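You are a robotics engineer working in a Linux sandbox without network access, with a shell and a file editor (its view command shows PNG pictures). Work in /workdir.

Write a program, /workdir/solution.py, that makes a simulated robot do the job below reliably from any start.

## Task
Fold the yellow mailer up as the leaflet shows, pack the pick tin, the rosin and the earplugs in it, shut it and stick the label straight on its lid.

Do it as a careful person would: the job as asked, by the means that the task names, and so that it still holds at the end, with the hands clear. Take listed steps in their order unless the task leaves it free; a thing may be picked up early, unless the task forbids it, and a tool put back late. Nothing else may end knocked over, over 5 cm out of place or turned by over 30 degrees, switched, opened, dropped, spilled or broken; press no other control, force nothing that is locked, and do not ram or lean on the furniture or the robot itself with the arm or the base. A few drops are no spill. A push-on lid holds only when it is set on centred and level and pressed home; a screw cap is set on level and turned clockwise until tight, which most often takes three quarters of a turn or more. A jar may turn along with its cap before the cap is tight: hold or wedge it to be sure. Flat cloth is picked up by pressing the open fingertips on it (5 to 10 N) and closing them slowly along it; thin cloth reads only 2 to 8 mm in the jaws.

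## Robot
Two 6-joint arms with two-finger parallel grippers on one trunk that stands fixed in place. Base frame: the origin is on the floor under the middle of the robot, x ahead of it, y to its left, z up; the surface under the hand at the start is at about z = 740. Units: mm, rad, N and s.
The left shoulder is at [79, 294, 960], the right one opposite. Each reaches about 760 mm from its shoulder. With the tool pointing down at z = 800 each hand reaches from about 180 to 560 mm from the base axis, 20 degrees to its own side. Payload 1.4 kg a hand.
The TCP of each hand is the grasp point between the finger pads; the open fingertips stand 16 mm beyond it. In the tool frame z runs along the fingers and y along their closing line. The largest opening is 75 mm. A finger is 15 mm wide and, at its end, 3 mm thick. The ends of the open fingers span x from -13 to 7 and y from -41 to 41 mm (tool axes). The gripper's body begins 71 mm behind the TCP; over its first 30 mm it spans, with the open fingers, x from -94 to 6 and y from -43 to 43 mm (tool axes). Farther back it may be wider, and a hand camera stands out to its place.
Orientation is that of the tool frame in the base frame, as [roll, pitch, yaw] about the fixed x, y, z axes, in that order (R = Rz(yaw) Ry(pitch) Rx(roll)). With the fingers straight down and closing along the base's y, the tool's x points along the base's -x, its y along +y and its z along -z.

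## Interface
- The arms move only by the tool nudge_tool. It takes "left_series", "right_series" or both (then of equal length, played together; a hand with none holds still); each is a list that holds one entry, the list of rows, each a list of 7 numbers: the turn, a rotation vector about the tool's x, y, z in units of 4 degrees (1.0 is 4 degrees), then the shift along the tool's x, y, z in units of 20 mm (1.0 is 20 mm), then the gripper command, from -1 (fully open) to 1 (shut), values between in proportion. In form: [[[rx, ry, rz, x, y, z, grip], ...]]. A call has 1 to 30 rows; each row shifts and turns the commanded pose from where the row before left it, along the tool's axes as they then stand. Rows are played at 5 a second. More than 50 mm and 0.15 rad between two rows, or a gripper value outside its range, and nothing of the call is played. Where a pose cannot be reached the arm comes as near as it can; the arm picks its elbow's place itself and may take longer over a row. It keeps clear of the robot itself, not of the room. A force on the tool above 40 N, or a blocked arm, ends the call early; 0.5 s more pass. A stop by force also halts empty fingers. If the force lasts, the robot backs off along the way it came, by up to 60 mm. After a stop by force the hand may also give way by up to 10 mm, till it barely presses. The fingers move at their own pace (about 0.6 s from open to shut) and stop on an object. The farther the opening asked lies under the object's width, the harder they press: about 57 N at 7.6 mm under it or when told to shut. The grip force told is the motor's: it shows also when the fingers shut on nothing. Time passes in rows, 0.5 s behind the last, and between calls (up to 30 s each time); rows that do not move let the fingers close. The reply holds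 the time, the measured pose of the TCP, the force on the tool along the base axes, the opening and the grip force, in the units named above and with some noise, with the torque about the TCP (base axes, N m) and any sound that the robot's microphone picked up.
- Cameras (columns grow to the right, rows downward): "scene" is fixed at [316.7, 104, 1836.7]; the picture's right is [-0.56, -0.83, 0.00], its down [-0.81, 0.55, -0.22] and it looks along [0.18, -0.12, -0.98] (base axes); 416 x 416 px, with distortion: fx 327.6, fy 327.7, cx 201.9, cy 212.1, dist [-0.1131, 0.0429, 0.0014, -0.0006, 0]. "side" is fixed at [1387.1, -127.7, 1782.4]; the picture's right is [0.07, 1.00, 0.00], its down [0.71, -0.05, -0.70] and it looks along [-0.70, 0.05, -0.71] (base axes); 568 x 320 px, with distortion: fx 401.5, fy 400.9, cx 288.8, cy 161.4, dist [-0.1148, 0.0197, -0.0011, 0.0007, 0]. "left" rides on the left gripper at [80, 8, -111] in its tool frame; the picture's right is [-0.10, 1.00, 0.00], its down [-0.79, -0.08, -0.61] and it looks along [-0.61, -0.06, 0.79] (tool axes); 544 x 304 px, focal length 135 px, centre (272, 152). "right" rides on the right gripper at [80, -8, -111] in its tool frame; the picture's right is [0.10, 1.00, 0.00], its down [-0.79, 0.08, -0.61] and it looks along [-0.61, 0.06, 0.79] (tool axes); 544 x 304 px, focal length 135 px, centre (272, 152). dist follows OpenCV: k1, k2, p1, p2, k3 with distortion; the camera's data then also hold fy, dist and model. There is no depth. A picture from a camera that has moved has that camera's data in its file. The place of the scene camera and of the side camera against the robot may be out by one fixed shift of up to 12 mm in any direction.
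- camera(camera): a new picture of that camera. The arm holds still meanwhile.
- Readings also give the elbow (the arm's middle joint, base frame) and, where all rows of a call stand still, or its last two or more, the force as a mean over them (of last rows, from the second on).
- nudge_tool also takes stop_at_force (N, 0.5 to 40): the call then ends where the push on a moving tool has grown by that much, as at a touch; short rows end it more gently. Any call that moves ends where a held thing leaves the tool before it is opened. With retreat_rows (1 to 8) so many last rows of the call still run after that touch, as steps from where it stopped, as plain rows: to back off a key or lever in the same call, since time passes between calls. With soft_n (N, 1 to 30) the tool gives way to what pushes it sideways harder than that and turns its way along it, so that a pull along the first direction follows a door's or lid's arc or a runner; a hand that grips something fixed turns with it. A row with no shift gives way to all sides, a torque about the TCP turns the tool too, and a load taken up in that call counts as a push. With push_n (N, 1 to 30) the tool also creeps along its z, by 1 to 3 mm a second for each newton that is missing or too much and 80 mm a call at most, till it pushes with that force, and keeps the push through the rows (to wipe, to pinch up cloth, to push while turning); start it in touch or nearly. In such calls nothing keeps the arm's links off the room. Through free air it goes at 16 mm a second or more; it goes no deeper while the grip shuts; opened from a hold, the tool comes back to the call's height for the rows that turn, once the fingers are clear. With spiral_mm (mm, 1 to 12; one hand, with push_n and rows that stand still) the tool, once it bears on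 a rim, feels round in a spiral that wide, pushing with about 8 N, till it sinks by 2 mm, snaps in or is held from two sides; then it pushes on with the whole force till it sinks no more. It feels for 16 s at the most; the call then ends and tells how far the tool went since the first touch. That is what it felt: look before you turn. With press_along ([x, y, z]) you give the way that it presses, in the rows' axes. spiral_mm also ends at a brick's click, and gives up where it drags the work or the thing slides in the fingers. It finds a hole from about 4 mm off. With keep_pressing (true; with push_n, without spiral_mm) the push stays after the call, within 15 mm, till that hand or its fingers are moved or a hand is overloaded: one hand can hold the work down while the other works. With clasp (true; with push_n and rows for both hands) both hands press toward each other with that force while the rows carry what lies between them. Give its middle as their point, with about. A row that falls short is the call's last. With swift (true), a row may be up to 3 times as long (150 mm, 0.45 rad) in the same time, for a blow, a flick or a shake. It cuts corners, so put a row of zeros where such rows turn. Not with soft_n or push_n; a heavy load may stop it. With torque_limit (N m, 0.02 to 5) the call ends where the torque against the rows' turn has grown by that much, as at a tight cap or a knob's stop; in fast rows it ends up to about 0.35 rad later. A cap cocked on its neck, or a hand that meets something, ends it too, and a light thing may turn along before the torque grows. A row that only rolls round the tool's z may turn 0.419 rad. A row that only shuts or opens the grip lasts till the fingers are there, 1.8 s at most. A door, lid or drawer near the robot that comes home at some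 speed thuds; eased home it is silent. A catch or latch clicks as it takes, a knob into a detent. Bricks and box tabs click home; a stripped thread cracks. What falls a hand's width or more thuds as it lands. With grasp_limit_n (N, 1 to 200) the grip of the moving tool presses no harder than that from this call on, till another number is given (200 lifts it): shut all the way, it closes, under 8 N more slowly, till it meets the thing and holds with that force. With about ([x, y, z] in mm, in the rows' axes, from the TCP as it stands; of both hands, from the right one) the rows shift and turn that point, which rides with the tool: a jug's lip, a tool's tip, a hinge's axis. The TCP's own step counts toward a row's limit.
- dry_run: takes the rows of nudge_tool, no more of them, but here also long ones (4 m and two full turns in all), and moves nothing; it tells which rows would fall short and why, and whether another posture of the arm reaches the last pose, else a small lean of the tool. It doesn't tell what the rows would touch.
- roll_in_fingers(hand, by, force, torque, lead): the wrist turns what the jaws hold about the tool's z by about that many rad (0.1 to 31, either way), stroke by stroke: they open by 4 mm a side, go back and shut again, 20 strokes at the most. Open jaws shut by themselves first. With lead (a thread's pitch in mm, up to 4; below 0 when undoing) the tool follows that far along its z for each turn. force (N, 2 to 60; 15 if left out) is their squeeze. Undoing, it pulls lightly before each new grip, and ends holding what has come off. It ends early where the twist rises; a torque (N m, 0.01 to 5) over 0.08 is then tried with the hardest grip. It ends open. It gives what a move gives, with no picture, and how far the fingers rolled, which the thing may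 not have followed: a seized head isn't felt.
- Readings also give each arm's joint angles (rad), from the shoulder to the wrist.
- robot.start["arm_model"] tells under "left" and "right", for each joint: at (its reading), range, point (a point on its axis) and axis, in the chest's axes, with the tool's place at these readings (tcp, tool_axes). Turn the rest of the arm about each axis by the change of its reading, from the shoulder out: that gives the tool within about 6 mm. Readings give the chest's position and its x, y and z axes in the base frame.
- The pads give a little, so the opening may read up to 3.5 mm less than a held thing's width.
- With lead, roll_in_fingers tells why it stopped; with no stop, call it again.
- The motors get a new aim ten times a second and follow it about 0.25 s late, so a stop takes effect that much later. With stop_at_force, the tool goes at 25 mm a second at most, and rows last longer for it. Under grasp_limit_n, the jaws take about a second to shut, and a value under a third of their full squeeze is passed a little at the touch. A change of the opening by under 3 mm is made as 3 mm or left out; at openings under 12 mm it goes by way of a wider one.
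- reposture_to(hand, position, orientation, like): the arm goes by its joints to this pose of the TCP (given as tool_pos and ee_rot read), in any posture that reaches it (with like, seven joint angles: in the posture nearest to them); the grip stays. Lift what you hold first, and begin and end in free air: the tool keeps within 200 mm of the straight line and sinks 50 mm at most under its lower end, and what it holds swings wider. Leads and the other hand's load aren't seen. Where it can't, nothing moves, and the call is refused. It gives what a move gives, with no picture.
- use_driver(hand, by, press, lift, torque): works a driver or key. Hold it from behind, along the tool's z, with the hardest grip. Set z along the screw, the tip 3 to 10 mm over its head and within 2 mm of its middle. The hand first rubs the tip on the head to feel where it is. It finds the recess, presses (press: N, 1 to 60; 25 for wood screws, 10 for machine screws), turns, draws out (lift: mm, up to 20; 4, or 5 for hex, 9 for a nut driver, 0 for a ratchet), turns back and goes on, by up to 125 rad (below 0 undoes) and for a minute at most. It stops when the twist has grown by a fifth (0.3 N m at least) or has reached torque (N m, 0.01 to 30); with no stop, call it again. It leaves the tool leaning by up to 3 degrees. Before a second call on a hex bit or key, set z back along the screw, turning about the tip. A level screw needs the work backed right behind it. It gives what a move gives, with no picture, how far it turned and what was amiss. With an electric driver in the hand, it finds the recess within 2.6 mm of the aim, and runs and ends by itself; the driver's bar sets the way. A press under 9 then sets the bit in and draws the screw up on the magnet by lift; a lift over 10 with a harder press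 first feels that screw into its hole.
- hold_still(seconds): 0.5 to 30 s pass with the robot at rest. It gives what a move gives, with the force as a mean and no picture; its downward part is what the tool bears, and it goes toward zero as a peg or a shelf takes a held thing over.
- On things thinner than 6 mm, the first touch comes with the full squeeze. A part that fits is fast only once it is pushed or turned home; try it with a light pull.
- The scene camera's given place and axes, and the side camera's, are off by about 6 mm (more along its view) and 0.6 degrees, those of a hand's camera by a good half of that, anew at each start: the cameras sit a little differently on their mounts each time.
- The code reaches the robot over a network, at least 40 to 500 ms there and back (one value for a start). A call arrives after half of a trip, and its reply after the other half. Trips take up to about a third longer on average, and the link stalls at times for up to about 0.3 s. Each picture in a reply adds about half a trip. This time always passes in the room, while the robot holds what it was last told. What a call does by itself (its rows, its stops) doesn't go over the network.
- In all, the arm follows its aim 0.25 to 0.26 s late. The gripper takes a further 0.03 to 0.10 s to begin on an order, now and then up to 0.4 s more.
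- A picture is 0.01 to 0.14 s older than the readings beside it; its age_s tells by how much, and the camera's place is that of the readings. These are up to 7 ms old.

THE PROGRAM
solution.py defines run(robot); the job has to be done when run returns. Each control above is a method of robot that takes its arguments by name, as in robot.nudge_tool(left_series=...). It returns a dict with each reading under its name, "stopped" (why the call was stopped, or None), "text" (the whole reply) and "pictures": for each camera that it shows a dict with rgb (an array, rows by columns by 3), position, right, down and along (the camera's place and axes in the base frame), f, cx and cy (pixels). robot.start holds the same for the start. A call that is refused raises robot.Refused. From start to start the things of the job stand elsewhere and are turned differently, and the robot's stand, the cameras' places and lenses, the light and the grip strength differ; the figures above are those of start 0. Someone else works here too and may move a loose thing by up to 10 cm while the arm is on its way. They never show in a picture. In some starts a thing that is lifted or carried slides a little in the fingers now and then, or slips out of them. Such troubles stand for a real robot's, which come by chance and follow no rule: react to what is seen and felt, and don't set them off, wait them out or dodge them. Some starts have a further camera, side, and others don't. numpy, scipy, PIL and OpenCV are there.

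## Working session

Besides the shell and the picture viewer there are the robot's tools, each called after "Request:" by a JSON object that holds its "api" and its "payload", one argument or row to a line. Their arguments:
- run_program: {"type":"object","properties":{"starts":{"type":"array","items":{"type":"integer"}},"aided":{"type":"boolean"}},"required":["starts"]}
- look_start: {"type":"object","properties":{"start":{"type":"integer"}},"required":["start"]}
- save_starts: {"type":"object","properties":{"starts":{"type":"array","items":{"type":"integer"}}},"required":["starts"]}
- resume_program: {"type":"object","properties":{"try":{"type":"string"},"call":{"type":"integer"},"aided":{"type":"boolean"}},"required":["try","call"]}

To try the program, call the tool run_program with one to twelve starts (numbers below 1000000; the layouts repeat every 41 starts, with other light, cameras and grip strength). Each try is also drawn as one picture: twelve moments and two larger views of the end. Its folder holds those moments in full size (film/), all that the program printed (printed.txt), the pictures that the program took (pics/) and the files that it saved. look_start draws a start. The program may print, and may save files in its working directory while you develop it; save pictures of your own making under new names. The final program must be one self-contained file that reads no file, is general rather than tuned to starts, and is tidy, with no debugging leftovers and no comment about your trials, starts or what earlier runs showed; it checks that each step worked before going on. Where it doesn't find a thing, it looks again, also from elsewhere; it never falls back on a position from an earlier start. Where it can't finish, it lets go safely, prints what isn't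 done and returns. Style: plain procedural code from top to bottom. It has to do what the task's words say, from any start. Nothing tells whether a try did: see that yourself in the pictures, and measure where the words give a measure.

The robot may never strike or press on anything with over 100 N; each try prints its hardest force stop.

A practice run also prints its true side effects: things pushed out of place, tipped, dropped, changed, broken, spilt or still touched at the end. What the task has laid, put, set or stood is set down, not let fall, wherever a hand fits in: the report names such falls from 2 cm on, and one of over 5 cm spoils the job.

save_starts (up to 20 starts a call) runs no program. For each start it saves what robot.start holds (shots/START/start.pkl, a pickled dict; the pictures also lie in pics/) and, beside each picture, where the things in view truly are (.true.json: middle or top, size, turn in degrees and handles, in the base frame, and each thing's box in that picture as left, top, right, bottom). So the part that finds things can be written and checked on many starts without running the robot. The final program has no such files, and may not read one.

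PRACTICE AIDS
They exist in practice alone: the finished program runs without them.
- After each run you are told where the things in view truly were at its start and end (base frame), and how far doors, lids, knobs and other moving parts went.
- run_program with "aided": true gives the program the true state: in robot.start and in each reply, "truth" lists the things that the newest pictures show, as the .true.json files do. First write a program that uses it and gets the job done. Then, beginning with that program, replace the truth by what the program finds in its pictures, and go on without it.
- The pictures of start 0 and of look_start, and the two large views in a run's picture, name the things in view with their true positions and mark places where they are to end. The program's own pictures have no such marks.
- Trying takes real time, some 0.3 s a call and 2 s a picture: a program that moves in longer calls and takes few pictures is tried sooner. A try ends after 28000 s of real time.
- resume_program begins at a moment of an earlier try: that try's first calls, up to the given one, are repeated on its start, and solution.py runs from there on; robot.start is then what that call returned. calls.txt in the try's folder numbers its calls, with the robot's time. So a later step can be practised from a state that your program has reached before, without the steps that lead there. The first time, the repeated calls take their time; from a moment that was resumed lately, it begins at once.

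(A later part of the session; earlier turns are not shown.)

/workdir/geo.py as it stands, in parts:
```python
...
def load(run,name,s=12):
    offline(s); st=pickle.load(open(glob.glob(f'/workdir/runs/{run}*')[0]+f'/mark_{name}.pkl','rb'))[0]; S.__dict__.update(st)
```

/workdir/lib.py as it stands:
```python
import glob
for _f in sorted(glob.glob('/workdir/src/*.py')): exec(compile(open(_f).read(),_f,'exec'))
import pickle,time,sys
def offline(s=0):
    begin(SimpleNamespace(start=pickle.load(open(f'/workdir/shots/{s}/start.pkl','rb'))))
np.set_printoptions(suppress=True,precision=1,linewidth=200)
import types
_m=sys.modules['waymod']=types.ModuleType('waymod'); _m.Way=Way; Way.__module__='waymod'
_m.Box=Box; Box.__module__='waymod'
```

```bash
cd /workdir; cat src/30_survey.py src/40_fold.py; cat devlib.py; cat solution.py; cat o.sh fake.py
```

```text
# ---------------------------------------------------------------- getting one's bearings

EYE, GAZE = vec(80, 0, -111), vec(-0.61, 0, 0.79)   # a hand camera's place and axis in the tool frame


def hand_tool(hand, yaw=0, tilt=0, roll=0, spin=0):
    """The orientation for the left hand, or its mirror image for the right."""
    side = SIDE[hand]
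    return tool(side * yaw, tilt, side * roll, side * spin)


def home(hand):
    return Way(vec(260, SIDE[hand] * 330, 960), hand_tool(hand, 0, 10))


def looking_at(target, rot, distance):
    return Way(np.array(target, float), rot, tip=EYE + distance * GAZE)


def look(hand, way):
    (travel if hasattr(S, 'mailer') else swing)(hand, way, rest=1)
    return snap(hand)


def survey():
    """Find the blank and learn from it how far each arm is from where it reads."""
    for attempt in range(4):
        play({hand: plan_swing(hand, [home(hand)]) for hand in HANDS})
        views = [snap('scene')] * (attempt > 0)
        for hand in HANDS:
            views.append(look(hand, Way(vec(330, SIDE[hand] * (170 - 30 * attempt), 960), hand_tool(hand, -25))))
            swing(hand, home(hand))
        score, mailer = find_blank(views)
        if score < 0.45:
            continue
        target, views = on_panel('bottom', 30, 0, mailer=mailer), []
        for hand in HANDS:
            for *angles, aside in ((-30, 0, 0, 0, 0), (-20, 10, 0, 70, 0), (-20, 15, -30, 90, 60), (0, 10, -45, 0, -40),
                                   (-40, 30, 0, -30, 0), (-30, 10, 0, -80, 0), (-30, -15, 0, 0, 100)):
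                rot = hand_tool(hand, *angles)
                distance = (TABLE + 95 - target[2] + (rot @ (EYE - TIP))[2]) / -(rot @ GAZE)[2]
                for nearer in (0, 50, 100, 150):
                    way = looking_at(target + (0, SIDE[hand] * (aside + nearer), 0), rot, min(distance, 330))
                    way = way._replace(point=way.point + UP * max(0, distance - 330) * -(rot @ GAZE)[2])
                    if joints_for(hand, way) is not None:
                        views.append(look(hand, way))
                        break
            swing(hand, home(hand))
        S.mailer, agree = fit_arms(views, mailer)
        if agree > 0.85:
            return
    raise GiveUp('the flat mailer was not found')


# ---------------------------------------------------------------- holding and creasing

def spot(x, y, z=0):
    """The place in the room of a point in the mailer's frame."""
    return vec(S.mailer['x'], S.mailer['y'], TABLE) + rot_z(S.mailer['yaw']) @ (x, y, z)


def facing(hand, *angles, **named):
    """A hand's orientation in the mailer's frame."""
    return rot_z(S.mailer['yaw']) @ hand_tool(hand, *angles, **named)


def lowest_corner(rot, y=0):
    """The corner of the fingertips that touches first from above."""
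    return TIP + (-5 * np.clip(rot[2, 0] / 0.1, -1, 1), y, 0)


def together(ways, step=30, rest=0):
    return play({hand: plan(hand, ways[hand], step) for hand in ways}, rest)


def press(ways, force, jaws):
    """Come down on the card with these hands and keep pressing on it."""
    for hand, way in ways.items():
        S.arm[hand].pressing = way
        travel(hand, way._replace(point=way.point + 35 * UP), jaws)
    together({hand: [way._replace(point=way.point + 10 * UP)] for hand, way in ways.items()}, step=20)
    together({hand: [way._replace(force=-3 * UP), way._replace(force=-force * UP)] for hand, way in ways.items()},
             step=4, rest=1)


def hold(hand, point, rot, force=18, jaws=SHUT):
    press({hand: Way(point, rot, tip=lowest_corner(rot))}, force, jaws)


def let_go(*hands, rise=35):
    ways = {hand: S.arm[hand].pressing for hand in hands}
    ways = {hand: way._replace(point=where(hand, way.tip).point * (1, 1, 0) + way.point * UP)
            for hand, way in ways.items()}
    together({hand: [way] for hand, way in ways.items()}, rest=1)
    together({hand: [way._replace(point=way.point + up * UP) for up in (10, rise)] for hand, way in ways.items()})


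def slide(x, y, yaw, points):
    """Slide the mailer under the fingertips of both hands."""
    def fingertip(hand):
        return Way(spot(*points[hand]), facing(hand, 0, 0, -10))

    start, end = vec(*(S.mailer[name] for name in ('x', 'y', 'yaw'))), vec(x, y, yaw)
    press({hand: fingertip(hand) for hand in HANDS}, 7, SHUT)
    ways = {hand: [] for hand in HANDS}
    for share in np.linspace(0, 1, 2 + int(np.linalg.norm((end - start) * (1, 1, 4)) / 8))[1:]:
        S.mailer.update(zip(('x', 'y', 'yaw'), start + share * (end - start)))
        for hand in HANDS:
            before, S.arm[hand].pressing = S.arm[hand].pressing, fingertip(hand)
            ways[hand].append(fingertip(hand)._replace(force=2.5 * unit(fingertip(hand).point - before.point) - 7 * UP))
    together(ways, rest=1)
    for _ in range(4):
        miss = {hand: (spot(*points[hand]) - where(hand).point) * (1, 1, 0) for hand in HANDS}
        if max(map(np.linalg.norm, miss.values())) < 3:
            break
        ways = {hand: [ways[hand][-1]._replace(point=ways[hand][-1].point + miss[hand])] for hand in HANDS}
        together(ways, step=6, rest=1)
    let_go(*HANDS)


def on_arc(name, x, y, angle):
    """With a crease at this angle: a point of its panel, the way out from the crease and the way it folds."""
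    rot, shift = unfold({**S.mailer, name: angle})[name]
    return shift + rot @ (x, y, 0), rot @ (*PANELS[name].outward, 0), rot[:, 2]


def pry(hand, name, x, y, to, tilt=0):
    """Raise a flat panel by its edge. The pad of the outer finger first lifts it a little by friction,
    then takes it again further up the pad and bends it over."""
    def at_edge(angle, push, bend=0.0, tilt=0, depth=0, gap=0):
        rot = facing(hand, 0, tilt, -10)
        point, along, normal = on_arc(name, x, y, angle)
        tip = lowest_corner(rot, SIDE[hand] * 25) + depth * rot[2]
        return Way(point - CARD / 2 * normal + gap * along, rot, bend * normal - push * along, tip)

    def raised(way, by, down=0):
        return way._replace(point=way.point + by * UP, force=way.force - down * UP)

    travel(hand, raised(at_edge(0, 0, gap=8), 40), 50)
    move(hand, raised(at_edge(0, 0, gap=6), 9), step=20, rest=1)
    settle(hand)
    move(hand, raised(at_edge(0, 0, gap=5), 1, down=1), step=2, rest=1)
    floor = where(hand, at_edge(0, 0).tip).point[2] - TABLE
    for _ in range(5):
        move(hand, raised(at_edge(0, 3), floor, down=1), step=2, rest=1)
        if felt(hand)[2] < 6:
            break
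        floor += 0.7
    move(hand, raised(at_edge(0, 9), floor, down=3), step=3, rest=1)
    move(hand, *[at_edge(angle, 9, 1.4) for angle in range(4, 45, 4)], step=10, rest=3)
    move(hand, at_edge(36, 6, 0.7), at_edge(28, 3), at_edge(24, 0, gap=12), at_edge(10, 0, gap=14, tilt=tilt),
         raised(at_edge(0, 0, gap=10, tilt=tilt), floor + 3), step=8, rest=1)
    move(hand, raised(at_edge(0, 6, tilt=tilt), floor + 3), step=4, rest=1)
    move(hand, *[at_edge(angle, np.interp(angle, (45, 80), (6, 1)), 1.4, tilt, np.interp(angle, (45, 80), (7, 14)))
                 for angle in range(12, to + 1, 4)], step=10, rest=6)
    move(hand, *[at_edge(angle, 0, 0, tilt, 14) for angle in range(to - 10, 49, -10)], at_edge(50, 0, tilt=tilt, gap=25),
         step=15)


# Which hand raises a wall by its ear, where and how askew it pinches, and the ear's angle on the way.
STROKE = (0, 30, 60, 90, 120, 146)
RAISING = {'back': ('left', (108, 124, 0), 23, (42, 38, 27, 8, -10, -15)),
           'front': ('right', (-113, -128, 0), 31, (40, 37, 30, 6, -17, -24))}


def ear_grip(wall, angle):
    """The grip on a wall's ear when the wall stands at this angle."""
    hand, point, askew, bends = RAISING[wall]
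    ear = f'{hand} {wall} ear'
    rot, shift = unfold({**S.mailer, wall: angle, ear: np.interp(angle, STROKE, bends)})[ear]
    return Way(shift + rot @ point, rot @ rot_z(-askew) @ hand_tool(hand, roll=-90))


# For the ears of each wall: where the fingertips push, and the hand's angles at 0 and at 145 degrees.
TUCKING = {'back': (82, (-15, 5, -60), (15, 20, -60)), 'front': (-77, (-80, 45, 30), (-84, 50, 0))}


def behind_ear(hand, wall, angle, force=0):
    x, first, last = TUCKING[wall]
    point, _, normal = on_arc(f'{hand} {wall} ear', x, SIDE[hand] * 140, angle)
    rot = facing(hand, *(vec(*first) + (vec(*last) - first) * np.clip(angle / 145, 0, 1)))
    return Way(point - 6 * normal, rot, force * normal)


def backed_off(way, by):
    return Way(way.point - by * way.rot[:, 2], way.rot, tip=way.tip)


def behind_wall(hand, wall, angle, force=0):
    x, y, angles = {'back': (95, 88, (-6, 4, -64)), 'front': (-117, 70, (-80, 35, 32))}[wall]
    point, _, normal = on_arc(wall, x, SIDE[hand] * y, angle)
    return Way(point - 6 * normal, facing(hand, *angles), force * normal)


def on_inner(hand, outer, inner, x, reach):
    """With the side walls at these angles: the inner one's orientation, and its point at reach from its crease."""
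    share = np.clip((inner - 90) / 90, 0, 1)
    state = {**S.mailer, hand + ' outer': outer, hand + ' rim': 90 * share, hand + ' inner': inner - 90 * share}
    rot, shift = unfold(state)[hand + ' inner']
    return rot, shift + rot @ (x, SIDE[hand] * (184 + reach), 0)


def inner_grip(hand, outer, inner, force=0):
    rot, point = on_inner(hand, outer, inner, -30, 46)
    return Way(point, rot @ hand_tool(hand, 0, 15, -90), force * on_arc(hand + ' outer', 0, 0, outer)[2])


def astride(hand, outer, depth, lean, jaws, push=2.5):
    """Jaws round the fold of a side wall, the outer fingertip on the outer wall at depth under the fold."""
    point, _, normal = on_arc(hand + ' outer', 15, SIDE[hand] * (184 - depth), outer)
    return Way(point - CARD / 2 * normal, facing(hand, 0, 40, -lean), push * normal,
               TIP + (0, SIDE[hand] * jaws / 2, 0), jaws)


def palm_on_wall(hand, force, height=80, cock=0):
    """The gripper's body on top of a side wall that stands between its fingers."""
    return Way(spot(-44, SIDE[hand] * 100, height), facing(hand, 0, 40, cock), -force * UP, vec(6, 0, -71))
exec(open('/workdir/lib.py').read())
import traceback,os,copy
D=SimpleNamespace(n=0,log=[],truth={},t0=time.time())
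class Wrap:
    def __init__(s,r): s._r=r; s.start=r.start; s.Refused=r.Refused
    def __getattr__(s,k):
        f=getattr(s._r,k)
        def g(**a):
            r=f(**a); D.n+=1
            for t in r.get('truth') or []: D.truth[t['name'].replace('yellow mailer ','')]=dict(t,n=D.n)
            if k=='camera':
                D.log.append(dict(n=D.n,cam=a['camera'],pic=r['pictures'][a['camera']],reading={x:y for x,y in S.reading.items() if x not in('pictures','truth','text')},truth=copy.deepcopy(D.truth),arm=copy.deepcopy(S.arm),mailer=dict(getattr(S,'mailer',{})),tag=getattr(D,'tag','')))
            elif k!='dry_run':
                odd=[l for l in r['text'].split('\n') if l and not l.startswith(('left_','right_','time','chest','stops so','stopped in','left joints','right joints','truth'))]
                if odd or r['stopped']: P('  !',D.n,r['stopped'],odd)
            return r
        return g
def P(*a):
    print(*[np.round(x,1).tolist() if isinstance(x,(np.ndarray,float)) else x for x in a],file=D.f); D.f.flush()
def start(robot,res=None):
    D.f=open('out.txt','w')
    if res:
        run=glob.glob(f'/workdir/runs/{res[0]}*')[0]
        st,D.n,D.truth=pickle.load(open(f'{run}/mark_{res[1]}.pkl','rb')); S.__dict__.update(st); S.robot=Wrap(robot)
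        if len(res)>2 and not getattr(D,'fake',0):
            D.n=res[2]; S.reading=robot.start
            for h in res[3:]: take_over(h)
        S.clicks=getattr(S,'clicks',0)
        for a in S.arm.values(): a.load=getattr(a,'load',[])
        if not hasattr(S,'things'): S.things={'stand':STAND,'feeder':Box(vec(387,-373,778),-13,(130,120,76))}
    else:
        begin(Wrap(robot))
        for t in robot.start.get('truth') or []: D.truth[t['name'].replace('yellow mailer ','')]=t
def mark(name):
    pickle.dump(({k:v for k,v in S.__dict__.items() if k!='robot'},D.n,D.truth),open(f'mark_{name}.pkl','wb')); P('== mark',name,'call',D.n,'t',round(S.reading['time']),'real',round(time.time()-D.t0))
NAMES={'front':'front wall','back':'back wall','lid':'','tuck':'tuck flap'}
def tname(k):
    if k in('front','back'): return k+' wall'
    if k=='lid': return 'lid'
    return k.replace('outer','outer wall').replace('inner','inner wall').replace('rim','wall top').replace('wing','lid wing')
def T(*ks,truth=None):
    t=truth or D.truth
    return [t.get(tname(k),{}).get('now') for k in ks]
def TM():
    t=D.truth.get('yellow mailer'); return t and (t['centre'],t['yaw']+90,t.get('tilt'))
def sync(*ks):
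    for k in ks or CREASES:
        v=T(k)[0]
        if v is not None: S.mailer[k]=v
def TS(*ks): return ' '.join(str(T(k)[0])+('' if D.truth.get(tname(k),{}).get('n',0)>=D.n-2 else '?') for k in ks)
def rep(h,*a,tip=TIP,ks=()): P(*a,where(h,tip).point,'F',felt(h),'o',opening(h),TS(*ks))
def experiment(f,res=None):
    def run(robot):
        start(robot,res)
        try: f()
        except Exception: P(traceback.format_exc()[-900:])
        finally: pickle.dump(D.log,open('log.pkl','wb')); P('end call',D.n,'real',round(time.time()-D.t0))
    return run
import re
def dry(tg):
    """tg: hand -> list of ways; returns first short row (0-based) or None, and reason"""
    a={}; n=max(map(len,tg.values()))
    for h,W in tg.items():
        p,R=S.arm[h].aim; rows=[]
        for w in W+[W[-1]]*(n-len(W)):
            t=w.point-w.rot@w.tip; rows.append([*(np.degrees(to_vector(R.T@w.rot))/4).tolist(),*(R.T@(t-p)/20).tolist(),1-2*S.arm[h].opening/75]); p,R=t,w.rot
        a[h+'_series']=[rows]
    t=S.robot.dry_run(**a)['text']; m=re.findall(r'\(row (\d+): ([^;]*)',t)
    if not m: return None,''
    m=min(m,key=lambda x:int(x[0])); return int(m[0])-1,m[1]
def keyed(h,keys,a):
    """keys: rows (angle,pitch,yaw,roll)"""
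    k=np.array(keys,float); b,y,r=[np.interp(a,k[:,0],k[:,i]) for i in (1,2,3)]; return rot_z(S.mailer['yaw'])@rot_y(-b)@hand_tool(h,y,0,r,0)
def arcs(h,crease,panel,pt,a0,a1,keys,tip,F,extra=(0,0,0),da=3):
    W=[]
    for b in np.linspace(a0,a1,max(2,int(abs(a1-a0)/da)+1)):
        rot,shift=unfold({**S.mailer,crease:b})[panel]; W.append(Way(shift+rot@pt,keyed(h,keys,b),F*rot[:,2]+rot@extra,tip))
    return W
def truth_state(off=(7.5,-3.3,-1)):
    sync(); c,y,_=TM(); S.mailer.update(x=c[0]+off[0],y=c[1]+off[1],yaw=wrap(y)+off[2])
def see(h,way,ks=(),tag=''):
    D.tag=tag; v=look(h,way); D.tag=''; truth_state(); m0=dict(S.mailer); m,d=track([v],ks)
    P('see',tag,*[f"{k}:{m[k]:.1f}({m0[k]:.1f})~{d[k]:.1f}" for k in d]); S.mailer.update({k:m[k] for k in('x','y','yaw')})
def loc(p): return rot_z(-S.mailer['yaw'])@(p-spot(0,0,0))
def ear(h,wall,top=148):
    e=f'{h} {wall} ear'; ks=(e,'front','back'); a0=S.mailer[e]; P('--',e)
    w=behind_ear(h,wall,a0-22); travel(h,backed_off(w,45),SHUT); move(h,w,step=12,rest=1)
    for A in (np.arange(a0,50,8),np.linspace(56,top,12)):
        W=[behind_ear(h,wall,a,1.5) for a in A]; move(h,*W,step=10,rest=2); snap(h); rep(h,A[-1],W[-1].point,ks=ks)
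    wait(10)
    W=[behind_ear(h,wall,a,0) for a in np.arange(top-10,64,-12)]; move(h,*W,backed_off(W[-1],50),step=15); snap(h); rep(h,'off',ks=ks); P(TM()); sync()
def upright(h,wall):
    a0=S.mailer[wall]; w=behind_wall(h,wall,a0-18); travel(h,backed_off(w,35),SHUT)
    move(h,w,*[behind_wall(h,wall,a,1.3) for a in np.linspace(a0,93,5)],step=10,rest=2); snap(h); P(wall,T(wall))
    w=behind_wall(h,wall,66); move(h,w,backed_off(w,35),step=12); snap(h); sync(); P(wall,T(wall))
def assume(**k):
    if getattr(D,'fake',0): S.mailer.update({a.replace('_',' '):b for a,b in k.items()})

def side_keys(h): return (h+' outer',h+' rim',h+' inner','front','back',h+' front ear',h+' back ear')
def tell(h,t,ks): snap('side'); rep(h,t,loc(where(h).point),ks=ks); P('      ',TM())
def lift_side(h):
    ks=side_keys(h); C=S.mailer[h+' inner']; g=inner_grip(h,0,C+6); travel(h,backed_off(g,50),40); move(h,g,step=8,rest=1); set_jaws(h,0,rest=5); tell(h,'pinch',ks)
    move(h,*[inner_grip(h,a,C+6-a*.4,1.5*min(1,a/15)) for a in np.arange(0,91,5)],step=10,rest=2); tell(h,'A90',ks); wait(8)
    move(h,*[inner_grip(h,a,C+6-a*.3) for a in np.arange(85,54,-5)],step=10); set_jaws(h,30); move(h,backed_off(inner_grip(h,55,C-10),45),step=15); tell(h,'lifted',ks); sync()
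def roll_side(h):
    ks=side_keys(h); A=S.mailer[h+' outer']
    travel(h,backed_off(astride(h,A,28,58,54,0),80),54)
    move(h,astride(h,A,28,58,54,0),step=10,rest=2); tell(h,'at',ks)
    move(h,*[astride(h,a,28,58,54) for a in np.linspace(A,90,8)],step=10,rest=2); tell(h,'A90',ks)
    K=[(28,58,54),(34,40,50),(42,15,46),(52,0,34),(58,0,27)]
    move(h,*[astride(h,90,*k) for a,b in zip(K,K[1:]) for k in np.linspace(a,b,5)[1:]],step=10,rest=2); tell(h,'rolled',ks); mark('rolled'+h)
    latch(h)
def latch(h):
    ks=side_keys(h); c0=S.clicks
    move(h,palm_on_wall(h,0,84),palm_on_wall(h,12),jaws=24,step=5,rest=2); set_jaws(h,0,rest=5); tell(h,'hard',ks)
    for k in range(2):
        set_jaws(h,14,rest=1); move(h,palm_on_wall(h,28),step=4,rest=3); tell(h,'press',ks)
        move(h,*[palm_on_wall(h,14,cock=c) for c in (0,4,8,12)],step=4,rest=2); tell(h,'cock',ks)
        for c in (12,8,4):
            move(h,*[palm_on_wall(h,30,cock=c-d) for d in (0,1,2,3)],step=4,rest=2); tell(h,c-3,ks)
            if S.clicks>c0: return
_move=move
def move(h,*W,**k):
    r=_move(h,*W,**k)
    if getattr(D,'verbose',0) and W: P('   mv',loc(W[-1].point),np.round(W[-1].force,1).tolist(),'->',loc(where(h,W[-1].tip).point),'F',felt(h),TS(*D.verbose))
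    return r
def unlatch(h):
    move(h,palm_on_wall(h,0,82),step=6,rest=1); set_jaws(h,26,rest=2); move(h,palm_on_wall(h,0,175),step=15)
    S.mailer.update({h+' outer':90,h+' rim':90,h+' inner':90})
def brace(h,f): move(h,S.arm[h].pressing._replace(force=f),step=4,rest=1)
def palm(h,down,out=0,y=103.5,height=80):
    rot=facing(h,0,40,0)
    return Way(spot(-44,SIDE[h]*y,height-62),rot,rot_z(S.mailer['yaw'])@(0,SIDE[h]*out,-down),vec(6,0,-71)-62*rot[2])
def t2(h,t):
    A,r,c=T(h+' outer',h+' rim',h+' inner'); R=rot_z(-S.mailer['yaw'])@where(h).rot
    P(t,loc(where(h).point),'roll',round(SIDE[h]*np.degrees(np.arcsin(R[1,2])/cos(40)),1),'F',felt(h),'o',opening(h),S.reading[h+'_grip_force'],TS(h+' outer',h+' rim',h+' inner'),'tab',round(103.4+74*cos(A)+6.7*cos(A+r)+75*cos(A+r+c),1),round(1.5+74*sin(A)+6.7*sin(A+r)+75*sin(A+r+c),1))
def shove(h,n,rows=8): play({h:[]},rest=rows,push_n=n,press_along=(S.arm[h].aim[1].T@-UP).tolist())
def latch(h):
    c0=S.clicks; pw=lambda f,c:palm_on_wall(h,f,cock=c)
    move(h,palm_on_wall(h,0,84),pw(10,0),jaws=24,step=5,rest=2); set_jaws(h,0,rest=4); t2(h,'hard')
    move(h,pw(14,4),pw(14,8),pw(14,11),pw(14,14),pw(14,16),pw(14,18),jaws=15,step=4,rest=2); t2(h,'cock')
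    move(h,pw(28,18),step=4,rest=2); t2(h,'press')
    move(h,pw(28,17),pw(29,15),pw(30,13),jaws=19,step=4,rest=3); t2(h,'loose')
    if S.clicks==c0: shove(h,30); t2(h,'shove')
    if S.clicks==c0: set_jaws(h,24); t2(h,'24')
    take_over(h)
def lever(h,f,tilt=40,height=80): return Way(spot(-38, SIDE[h] * 100, height), facing(h, 0, tilt), -f * UP, vec(6, 0, -71))
def latch(h):
    c0=S.clicks
    move(h,lever(h,0,40,84),lever(h,10),jaws=24,step=5,rest=2); set_jaws(h,0,rest=4); t2(h,'hard')
    set_jaws(h,14,rest=1); set_jaws(h,8,rest=3); t2(h,'8')
    move(h,lever(h,27),step=4,rest=2); t2(h,'press')
    for t in (44,48,52,56,60):
        move(h,lever(h,27,t-2),lever(h,27,t),step=4,rest=2); t2(h,t); P('     tilt',round(np.degrees(np.arccos(-where(h).rot[2,2])),1),S.reading[h+'_wrist_torque'])
def latch(h):
    c0=S.clicks
    move(h,lever(h,0,40,84),lever(h,10),jaws=24,step=5,rest=2); set_jaws(h,0,rest=4); t2(h,'hard')
    for k in range(3): set_jaws(h,16,rest=3); set_jaws(h,8.7,rest=1); t2(h,'8.7')
    move(h,lever(h,25),step=4,rest=2); t2(h,'press')
    for t in (43,46,49,52):
        move(h,lever(h,25,t-1.5),lever(h,25,t),step=4,rest=2); t2(h,t); P('     tilt',round(np.degrees(np.arccos(-where(h).rot[2,2])),1),S.reading[h+'_wrist_torque'],TM())
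def palm(h,down,out=0,y=100,height=80,cock=0):
    rot=facing(h,0,40,cock)
    return Way(spot(-44,SIDE[h]*y,height-62),rot,rot_z(S.mailer['yaw'])@(0,SIDE[h]*out,-down),vec(6,0,-71)-62*facing(h,0,40)[2])
def latch(h,cock=7):
    c0=S.clicks
    move(h,palm(h,0,0,100,84),palm(h,8),jaws=24,step=5,rest=2); set_jaws(h,0,rest=4); t2(h,'hard')
    move(h,palm(h,6,6,105.5,cock=cock),jaws=20,step=4,rest=3); t2(h,'out')
    for d in (12,17,22,26):
        move(h,palm(h,d,6,105.5,cock=cock),step=4,rest=2); t2(h,d)
    if S.clicks==c0: shove(h,30,20); t2(h,'shove')
    take_over(h)
exec(open('/workdir/devlib.py').read())
def exp():
    h='left'; snap('side'); truth_state(); latch(h)
run=experiment(exp,('055','rolledleft'))
#!/bin/bash
d=$(ls -d /workdir/runs/* | tail -1); n=$(basename $d | cut -d_ -f1); for r in /workdir/runs/${n}_*; do echo "## $(basename $r)"; cut -c1-${1:-260} $r/out.txt; done
"""python fake.py : run solution.py's experiment on a perfect-tracking stand-in (reach / code errors only)"""
import os,sys
src=open('/workdir/solution.py').read(); os.makedirs('/tmp/fk',exist_ok=True); os.chdir('/tmp/fk')
exec(src)
D.fake=True
class Fake:
    Refused=Exception
    def __init__(s): s.start=pickle.load(open('/workdir/shots/12/start.pkl','rb'))
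    def __getattr__(s,k):
        def f(**a):
            r=dict(S.reading); r.update(stopped=None,text='',truth=[])
            for h in HANDS:
                q=S.arm[h].goal-S.arm[h].offset; j=np.zeros(7); j[JOINTS]=q; t,R,_=forward(h,q)
                r.update({h+'_joint angles':j,h+'_tool_pos':t,h+'_ee_rot':Rotation.from_matrix(R).as_euler('xyz'),h+'_contact_force':-np.array(S.arm[h].force),h+'_opening':max(2.1,S.arm[h].opening)}); r.pop(h+'_mean force',None)
            return r
        return f
snap=lambda c:None
def see(h,way,*a,**k): travel(h,way)
sync0=sync
def sync(*a):
    if not hasattr(D,'synced'): sync0(); D.synced=1
run(Fake()); print(open('out.txt').read()[-int(sys.argv[1]) if len(sys.argv)>1 else -700:])
```

```bash
cd /workdir; cat mont.py ov.py; ls runs | tail -5; ls runs/061_start12 runs/061_start12/pics | tail -40; python -c "
import json
t=json.load(open('start0/pics/000_scene.json')); print(t.keys())
"; ls shots/12 shots/12/pics; python - <<'E'
import json,glob
t=json.load(open(glob.glob('/workdir/shots/12/pics/*side.true.json')[0]))
for x in (t if isinstance(t,list) else t['things']): print(x)
E
```

```text
from lib import *
# mont.py run|- sel [overlay]
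run=sorted(glob.glob('/workdir/runs/*'))[-1] if len(sys.argv)<2 or sys.argv[1]=='-' else sorted(glob.glob(f'/workdir/runs/{sys.argv[1]}*'))[0]
L=pickle.load(open(run+'/log.pkl','rb')); a=sys.argv[2] if len(sys.argv)>2 else '-6:'
sel=eval('L['+a+']') if ':' in a else [e for e in L if str(e['n']) in a.split(',')]
Ts=[]
for e in sel:
    S.reading=e['reading']; S.arm=e['arm']; v=develop(e['cam'],e['pic']); im=(255*(e['pic']['rgb']/255)**.75).astype('u1').copy()
    if len(sys.argv)>3 and e['mailer']:
        for u in outline_in(v,e['mailer'])[2]: im[int(round(u[1])),int(round(u[0]))]=(0,0,255)
    if e['cam'] in('side','scene'):
        m=e['mailer'] or dict(x=380,y=0); u=project(v,vec(m['x']+20,m['y'],800)); k=2.2*400/v.focus[0]*np.linalg.norm(v.place-(380,0,800))/1200
        im=cv2.warpAffine(im,np.float32([[k,0,272-k*u[0]],[0,k,152-k*u[1]]]),(544,304),flags=cv2.INTER_CUBIC)
    cv2.putText(im,f"{e['n']} {e['cam']} {e['tag']}",(3,15),0,.5,(0,255,255)); Ts.append(im)
n=3 if len(Ts)>4 else min(2,len(Ts))
while len(Ts)%n: Ts.append(Ts[0]*0)
cv2.imwrite('/workdir/v/m.png',np.vstack([np.hstack(Ts[i:i+n]) for i in range(0,len(Ts),n)])[...,::-1])
from lib import *
# ov.py run n,n,.. : overlay of the TRUE mailer (all edges) on logged pictures, 2x
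exec(open('devlib.py').read().split("def mark")[1].split("\n",2)[2].split("def rep")[0].replace("D.truth","TR"))
run=sorted(glob.glob('/workdir/runs/*'))[-1] if sys.argv[1]=='-' else sorted(glob.glob(f'/workdir/runs/{sys.argv[1]}*'))[0]
L=pickle.load(open(run+'/log.pkl','rb')); Ts=[]
for e in [e for e in L if str(e['n']) in sys.argv[2].split(',')]:
    S.reading=e['reading']; S.arm=e['arm']; S.mailer=dict(e['mailer']); TR=e['truth']; sync(); c,y,_=TM(); S.mailer.update(x=c[0]+7.5,y=c[1]-3.3,yaw=wrap(y)-1)
    v=develop(e['cam'],e['pic']); im=cv2.resize((255*(e['pic']['rgb']/255)**.6).astype('u1'),None,fx=3,fy=3,interpolation=cv2.INTER_CUBIC)
    for n,p in PANELS.items():
        W=np.array([on_panel(n,*q) for q in p.outline])
        if ((W-v.place)@v.axes[:,2]>5).all(): cv2.polylines(im,[np.round(project(v,W)*3+1).astype(np.int32)],True,(0,0,255) if 'inner' in n else (255,0,0) if 'ear' in n else (0,160,0),1)
    if e['cam'] in HANDS:
        for s in (1,-1):
            u=project(v,where(e['cam'],TIP+(5,s*opening(e['cam'])/2,0)).point)*3+1; cv2.circle(im,tuple(np.round(u).astype(int)),3,(0,255,255),-1)
    Ts.append(im[150:800,450:1150] if len(sys.argv)<4 else im)
cv2.imwrite('/workdir/v/m.png',np.hstack(Ts)[...,::-1])
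065_start12
066_start12
067_start12
068_start12
069_start12
runs/061_start12:
calls.txt
film
film.png
log.pkl
mark_box.pkl
mark_right.pkl
out.txt
pics
printed.txt
solution.py

runs/061_start12/pics:
436_side.json
436_side.png
437_side.json
437_side.png
463_side.json
463_side.png
471_side.json
471_side.png
472_scene.json
472_scene.png
dict_keys(['position', 'right', 'down', 'along', 'f', 'cx', 'cy', 'fy', 'dist', 'model', 'age_s'])
shots/12:
pics
start.pkl

shots/12/pics:
000_left.json
000_left.png
000_left.true.json
000_right.json
000_right.png
000_right.true.json
000_scene.json
000_scene.png
000_scene.true.json
000_side.json
000_side.png
000_side.true.json
{'name': 'yellow mailer', 'centre': [334.0, 1.0, 741.0], 'size': [206.0, 118.0, 3.0], 'yaw': -89.0, 'tilt': 0, 'foot_top_z': [740.0, 743.0], 'box': [275, 160, 303, 186]}
{'name': 'pick tin', 'centre': [260.0, 361.0, 748.0], 'size': [95.0, 57.0, 16.0], 'yaw': -108.0, 'tilt': 0, 'foot_top_z': [740.0, 756.0], 'box': [265, 210, 284, 226]}
{'name': 'yellow mailer inside', 'top': [338.0, 1.0, 743.0], 'size': [162.0, 91.0], 'yaw': -89.0}
{'name': 'rosin', 'centre': [469.0, 374.0, 748.0], 'size': [72.0, 44.0, 16.0], 'yaw': -80.0, 'tilt': 0, 'foot_top_z': [740.0, 756.0], 'box': [230, 200, 244, 214]}
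{'name': 'earplugs', 'centre': [374.0, 350.0, 748.0], 'size': [74.0, 46.0, 17.0], 'yaw': -97.0, 'tilt': 0, 'foot_top_z': [740.0, 757.0], 'box': [249, 203, 262, 216]}
{'name': 'label', 'centre': [342.0, -362.0, 815.0], 'size': [64.0, 90.0, 0.0], 'yaw': -102.0, 'tilt': 0, 'foot_top_z': [814.0, 816.0], 'box': [311, 124, 324, 134]}
{'name': 'yellow mailer left inner wall', 'centre': [330.0, 221.0, 741.0], 'handles': [[329.0, 250.0, 741.0]], 'moves': 'turns', 'axis': [1.0, 0.02, 0.0], 'pivot': [330.0, 185.0, 741.0], 'now': 0.0, 'shut_open': [90.0, 0.0], 'box': [263, 190, 287, 205]}
{'name': 'yellow mailer left wall top', 'centre': [330.0, 181.0, 741.0], 'moves': 'turns', 'axis': [1.0, 0.02, 0.0], 'pivot': [330.0, 178.0, 741.0], 'now': 0.0, 'shut_open': [90.0, 0.0]}
{'name': 'yellow mailer front wall', 'centre': [238.0, -1.0, 741.0], 'moves': 'turns', 'axis': [-0.02, 1.0, 0.0], 'pivot': [275.0, 0.0, 741.0], 'now': 0.0, 'shut_open': [90.0, 0.0], 'box': [294, 168, 318, 189]}
{'name': 'yellow mailer right front ear', 'centre': [241.0, -128.0, 741.0], 'handles': [[246.0, -148.0, 741.0]], 'moves': 'turns', 'axis': [-1.0, -0.02, 0.0], 'pivot': [239.0, -101.0, 741.0], 'now': -0.0, 'shut_open': [90.0, 0.0], 'box': [315, 161, 321, 168]}
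{'name': 'yellow mailer left outer wall', 'centre': [331.0, 141.0, 741.0], 'moves': 'turns', 'axis': [1.0, 0.02, 0.0], 'pivot': [332.0, 104.0, 741.0], 'now': -0.0, 'shut_open': [90.0, 0.0], 'box': [268, 181, 293, 195]}
{'name': 'yellow mailer right outer wall', 'centre': [336.0, -140.0, 741.0], 'moves': 'turns', 'axis': [-1.0, -0.02, 0.0], 'pivot': [336.0, -103.0, 741.0], 'now': -0.0, 'shut_open': [90.0, 0.0], 'box': [290, 152, 300, 162]}
{'name': 'yellow mailer left back ear', 'centre': [426.0, 129.0, 741.0], 'handles': [[422.0, 149.0, 741.0]], 'moves': 'turns', 'axis': [1.0, 0.02, 0.0], 'pivot': [429.0, 102.0, 741.0], 'now': 0.0, 'shut_open': [90.0, 0.0], 'box': [260, 177, 274, 186]}
{'name': 'yellow mailer right wall top', 'centre': [337.0, -180.0, 741.0], 'moves': 'turns', 'axis': [-1.0, -0.02, 0.0], 'pivot': [337.0, -177.0, 741.0], 'now': 0.0, 'shut_open': [90.0, 0.0]}
{'name': 'yellow mailer back wall', 'centre': [430.0, 2.0, 741.0], 'moves': 'turns', 'axis': [0.02, -1.0, 0.0], 'pivot': [393.0, 2.0, 741.0], 'now': -0.0, 'shut_open': [90.0, 0.0], 'box': [262, 157, 289, 181]}
{'name': 'yellow mailer left front ear', 'centre': [237.0, 125.0, 741.0], 'handles': [[240.0, 146.0, 741.0]], 'moves': 'turns', 'axis': [1.0, 0.02, 0.0], 'pivot': [235.0, 99.0, 741.0], 'now': -0.0, 'shut_open': [90.0, 0.0], 'box': [291, 186, 304, 196]}
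```

View /workdir/start0/pics/000_side.png

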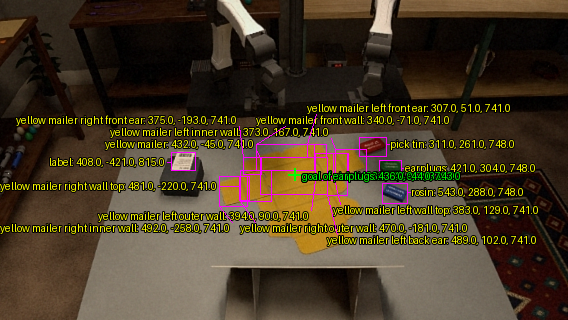

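```bash
cd /workdir; python - <<'E'
import pickle
st,n,tr=pickle.load(open('runs/061_start12/mark_box.pkl','rb'))
print(n, st.keys())
for k,v in tr.items(): print(k,{a:b for a,b in v.items() if a not in('name','box','moves')})
print(st['mailer'], st['things'])
E
python - <<'E'
import cv2,numpy as np
a=cv2.imread('/workdir/runs/061_start12/pics/471_side.png'); b=cv2.imread('/workdir/runs/061_start12/pics/472_scene.png')
a=cv2.resize(a[60:300,120:460],None,fx=2.5,fy=2.5,interpolation=cv2.INTER_CUBIC); b=cv2.resize(b[80:320,140:380],None,fx=2.5,fy=2.5,interpolation=cv2.INTER_CUBIC)
cv2.imwrite('/workdir/v/m.png',np.hstack([a,b]))
E
```

```text
Traceback (most recent call last):
  File "<stdin>", line 2, in <module>
ModuleNotFoundError: No module named 'waymod'
```

View /workdir/v/m.png

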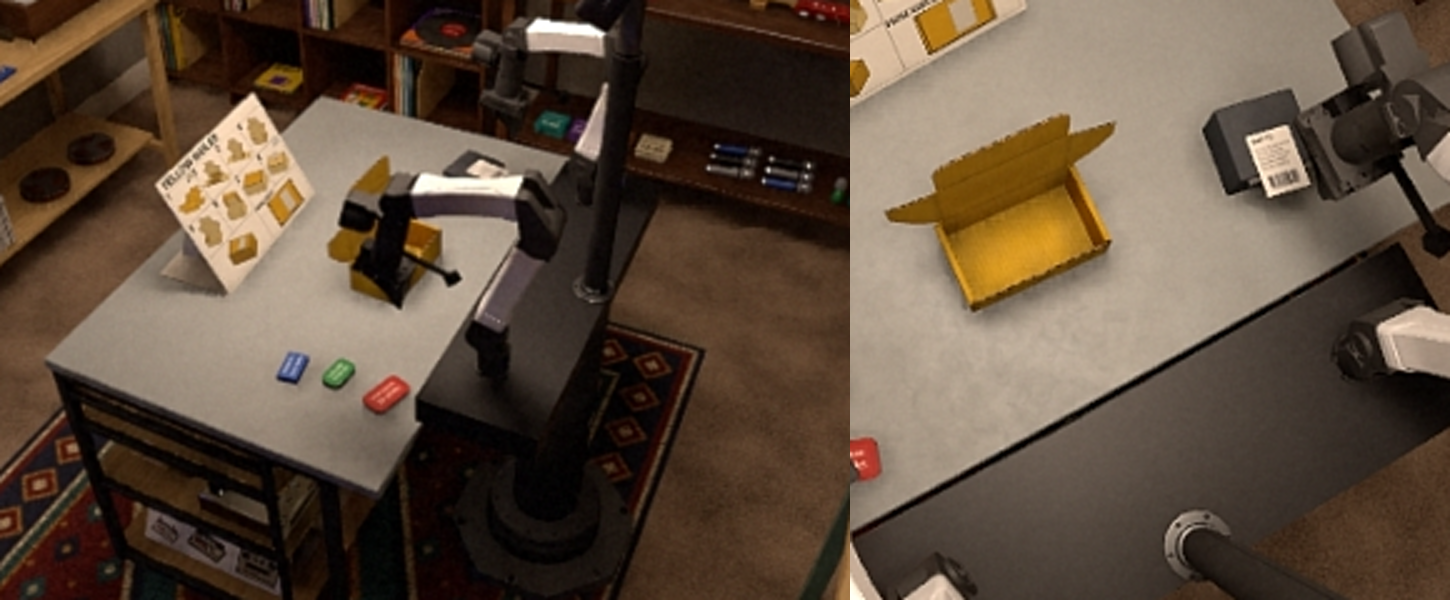

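```bash
cd /workdir; ls -la v/ | head -50; cat lib.py; cat geo.py | head -60
```

```text
total 13656
drwxr-xr-x 2 agent agent    4096 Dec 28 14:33 .
drwxr-xr-x 9 agent agent    4096 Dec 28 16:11 ..
-rw-r--r-- 1 agent agent 3360128 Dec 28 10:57 blank.npy
-rw-r--r-- 1 agent agent  555584 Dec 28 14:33 e129.pkl
-rw-r--r-- 1 agent agent  555634 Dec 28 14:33 e96.pkl
-rw-r--r-- 1 agent agent    1101 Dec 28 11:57 g.py
-rw-r--r-- 1 agent agent 1530947 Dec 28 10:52 leaflet.png
-rw-r--r-- 1 agent agent 1058127 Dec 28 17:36 m.png
-rw-r--r-- 1 agent agent 3072338 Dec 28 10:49 m1.png
-rw-r--r-- 1 agent agent  803839 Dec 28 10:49 s0_left.png
-rw-r--r-- 1 agent agent  844595 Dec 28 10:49 s0_right.png
-rw-r--r-- 1 agent agent 1146292 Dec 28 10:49 s0_scene.png
-rw-r--r-- 1 agent agent 1018379 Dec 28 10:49 s0_side.png
-rw-r--r-- 1 agent agent    1206 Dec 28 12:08 z.py
import glob
for _f in sorted(glob.glob('/workdir/src/*.py')): exec(compile(open(_f).read(),_f,'exec'))
import pickle,time,sys
def offline(s=0):
    begin(SimpleNamespace(start=pickle.load(open(f'/workdir/shots/{s}/start.pkl','rb'))))
np.set_printoptions(suppress=True,precision=1,linewidth=200)
import types
_m=sys.modules['waymod']=types.ModuleType('waymod'); _m.Way=Way; Way.__module__='waymod'
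_m.Box=Box; Box.__module__='waymod'
from lib import *
def _box(x,y,z,s=6):
    g=[np.linspace(a,b,max(2,int(abs(b-a)/s)+1)) for a,b in (x,y,z)]; P=np.array(np.meshgrid(*g,indexing='ij')); m=np.ones(P.shape[1:],bool); m[1:-1,1:-1,1:-1]=0
    return P[:,m].T
_F=[]
for z in np.r_[np.arange(14,-56,-4.),-62,-70]:
    lo=np.interp(-z,[-14,10,30,45,55],[-5,-25,-45,-68,-98]); t=np.interp(-z,[-14,10,35,52],[3,8,15,25])
    for x in np.linspace(lo,5,int((5-lo)/7)+2): _F+=[(x,0,z),(x,t,z)]
    for y in np.linspace(0,t,int(t/6)+2)[1:-1]: _F+=[(lo,y,z),(5,y,z)]
_F=np.array(_F)
_B=[_box((-94,6),(-43,43),(-92,-70),8)]
_B.append(np.array([(-44+31*cos(a),31*sin(a),z) for a in range(0,360,24) for z in range(-100,-205,-12)]))
def hand_points(hand,jaws):
    s=SIDE[hand]*8; cam=np.vstack([_box((69,91),(s-11,s+11),(-124,-100),11),[(x,s*x/80,-120) for x in range(-10,70,8)]])
    parts=[('f+',_F+(0,jaws/2,0)),('f-',(_F+(0,jaws/2,0))*(1,-1,1)),('rail',_B[0]),('motor',_B[1]),('cam',cam)]
    return np.vstack([p for _,p in parts]),np.concatenate([[n]*len(p) for n,p in parts])
def links(hand,q):
    arm=S.arm[hand]; rot,shift,pts=np.eye(3),np.zeros(3),[]
    for point,axis,angle in zip(arm.points,arm.axes,q-arm.at):
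        pts.append(rot@point+shift); rot=rot@turn(axis,angle); shift=pts[-1]-rot@point
    return np.array(pts)
def panel_dist(P,mailer,names=None):
    out={}
    for name,(rot,shift) in unfold(mailer).items():
        if names and name not in names: continue
        L=(P-shift)@rot; c=np.array(PANELS[name].outline,float); s=np.roll(c,-1,0)-c
        near=(np.abs(L[:,2])<70)&(L[:,:2]>c.min(0)-70).all(1)&(L[:,:2]<c.max(0)+70).all(1); d=np.full(len(P),70.)
        if near.any():
            o=L[near,None,:2]-c; cr=s[:,0]*o[...,1]-s[:,1]*o[...,0]; inside=(cr>=0).all(1)|(cr<=0).all(1)
            t=((o*s).sum(-1)/(s*s).sum(-1)).clip(0,1); e=np.linalg.norm(o-t[...,None]*s,axis=-1).min(1)*~inside
            d[near]=np.hypot(e,L[near,2])-1.5
        out[name]=d
    return out
_C={}
def cloud(hand,way,jaws,q=None):
    if (hand,jaws) not in _C: _C[hand,jaws]=hand_points(hand,jaws)
    P,N=_C[hand,jaws]; tcp=way.point-way.rot@way.tip; W=P@way.rot.T+tcp; far=np.maximum(14-P[:,2],0); r=np.zeros(len(P))
    if q is not None:
        k=links(hand,q); A=np.vstack([np.linspace(k[2],k[3],14),np.linspace(k[3],k[4],4),[k[5]]])
        W=np.vstack([W,A]); N=np.r_[N,['arm']*len(A)]; far=np.r_[far,[300]*len(A)]; r=np.r_[r,[36]*len(A)]
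    return W,N,far,r
def clear(hand,way,jaws,mailer,touch=(),near=None,other=None,want=14):
    """worst (margin, what); margin is scaled so that near the fingertips less is asked of panels in touch"""
    q=joints_for(hand,way,near)
    if q is None: return (-99,'reach'),None
    W,N,far,r=cloud(hand,way,jaws,q); res=[]
    D=panel_dist(W,mailer); D['table']=W[:,2]-TABLE
    for name,d in D.items():
        d=d-r
        for t in touch:
            if t=='table'==name: d=np.where(far>60,d+5,d+12)
            elif t==name: d=np.where(far>25,d+5,99)
            elif t[0]==name:
                m=np.char.startswith(N,t[2]); rot,shift=unfold(mailer)[name]; z=((W-shift)@rot)[:,2]*t[1]
                over=d<np.abs(z)-1.4
                d=np.where(m,np.where(over,z+10,d+10),d)
        i=d.argmin(); res.append((round(float(d[i]-.2*(d<2).sum()),1),f'{N[i]}/{name}'))
    d=np.hypot(np.maximum(W[:,0]-160,0),np.maximum(np.abs(W[:,2]-825)-25,0))-r+8; i=d.argmin(); res.append((round(float(d[i]),1),f'{N[i]}/slab'))
    lim=S.arm[hand].limits; res.append((round(float(np.minimum(q-lim[:,0],lim[:,1]-q).min())*100,1),'joint'))
    res.append((round(float(3.05-q[2])*60,1),'elbow'))
```

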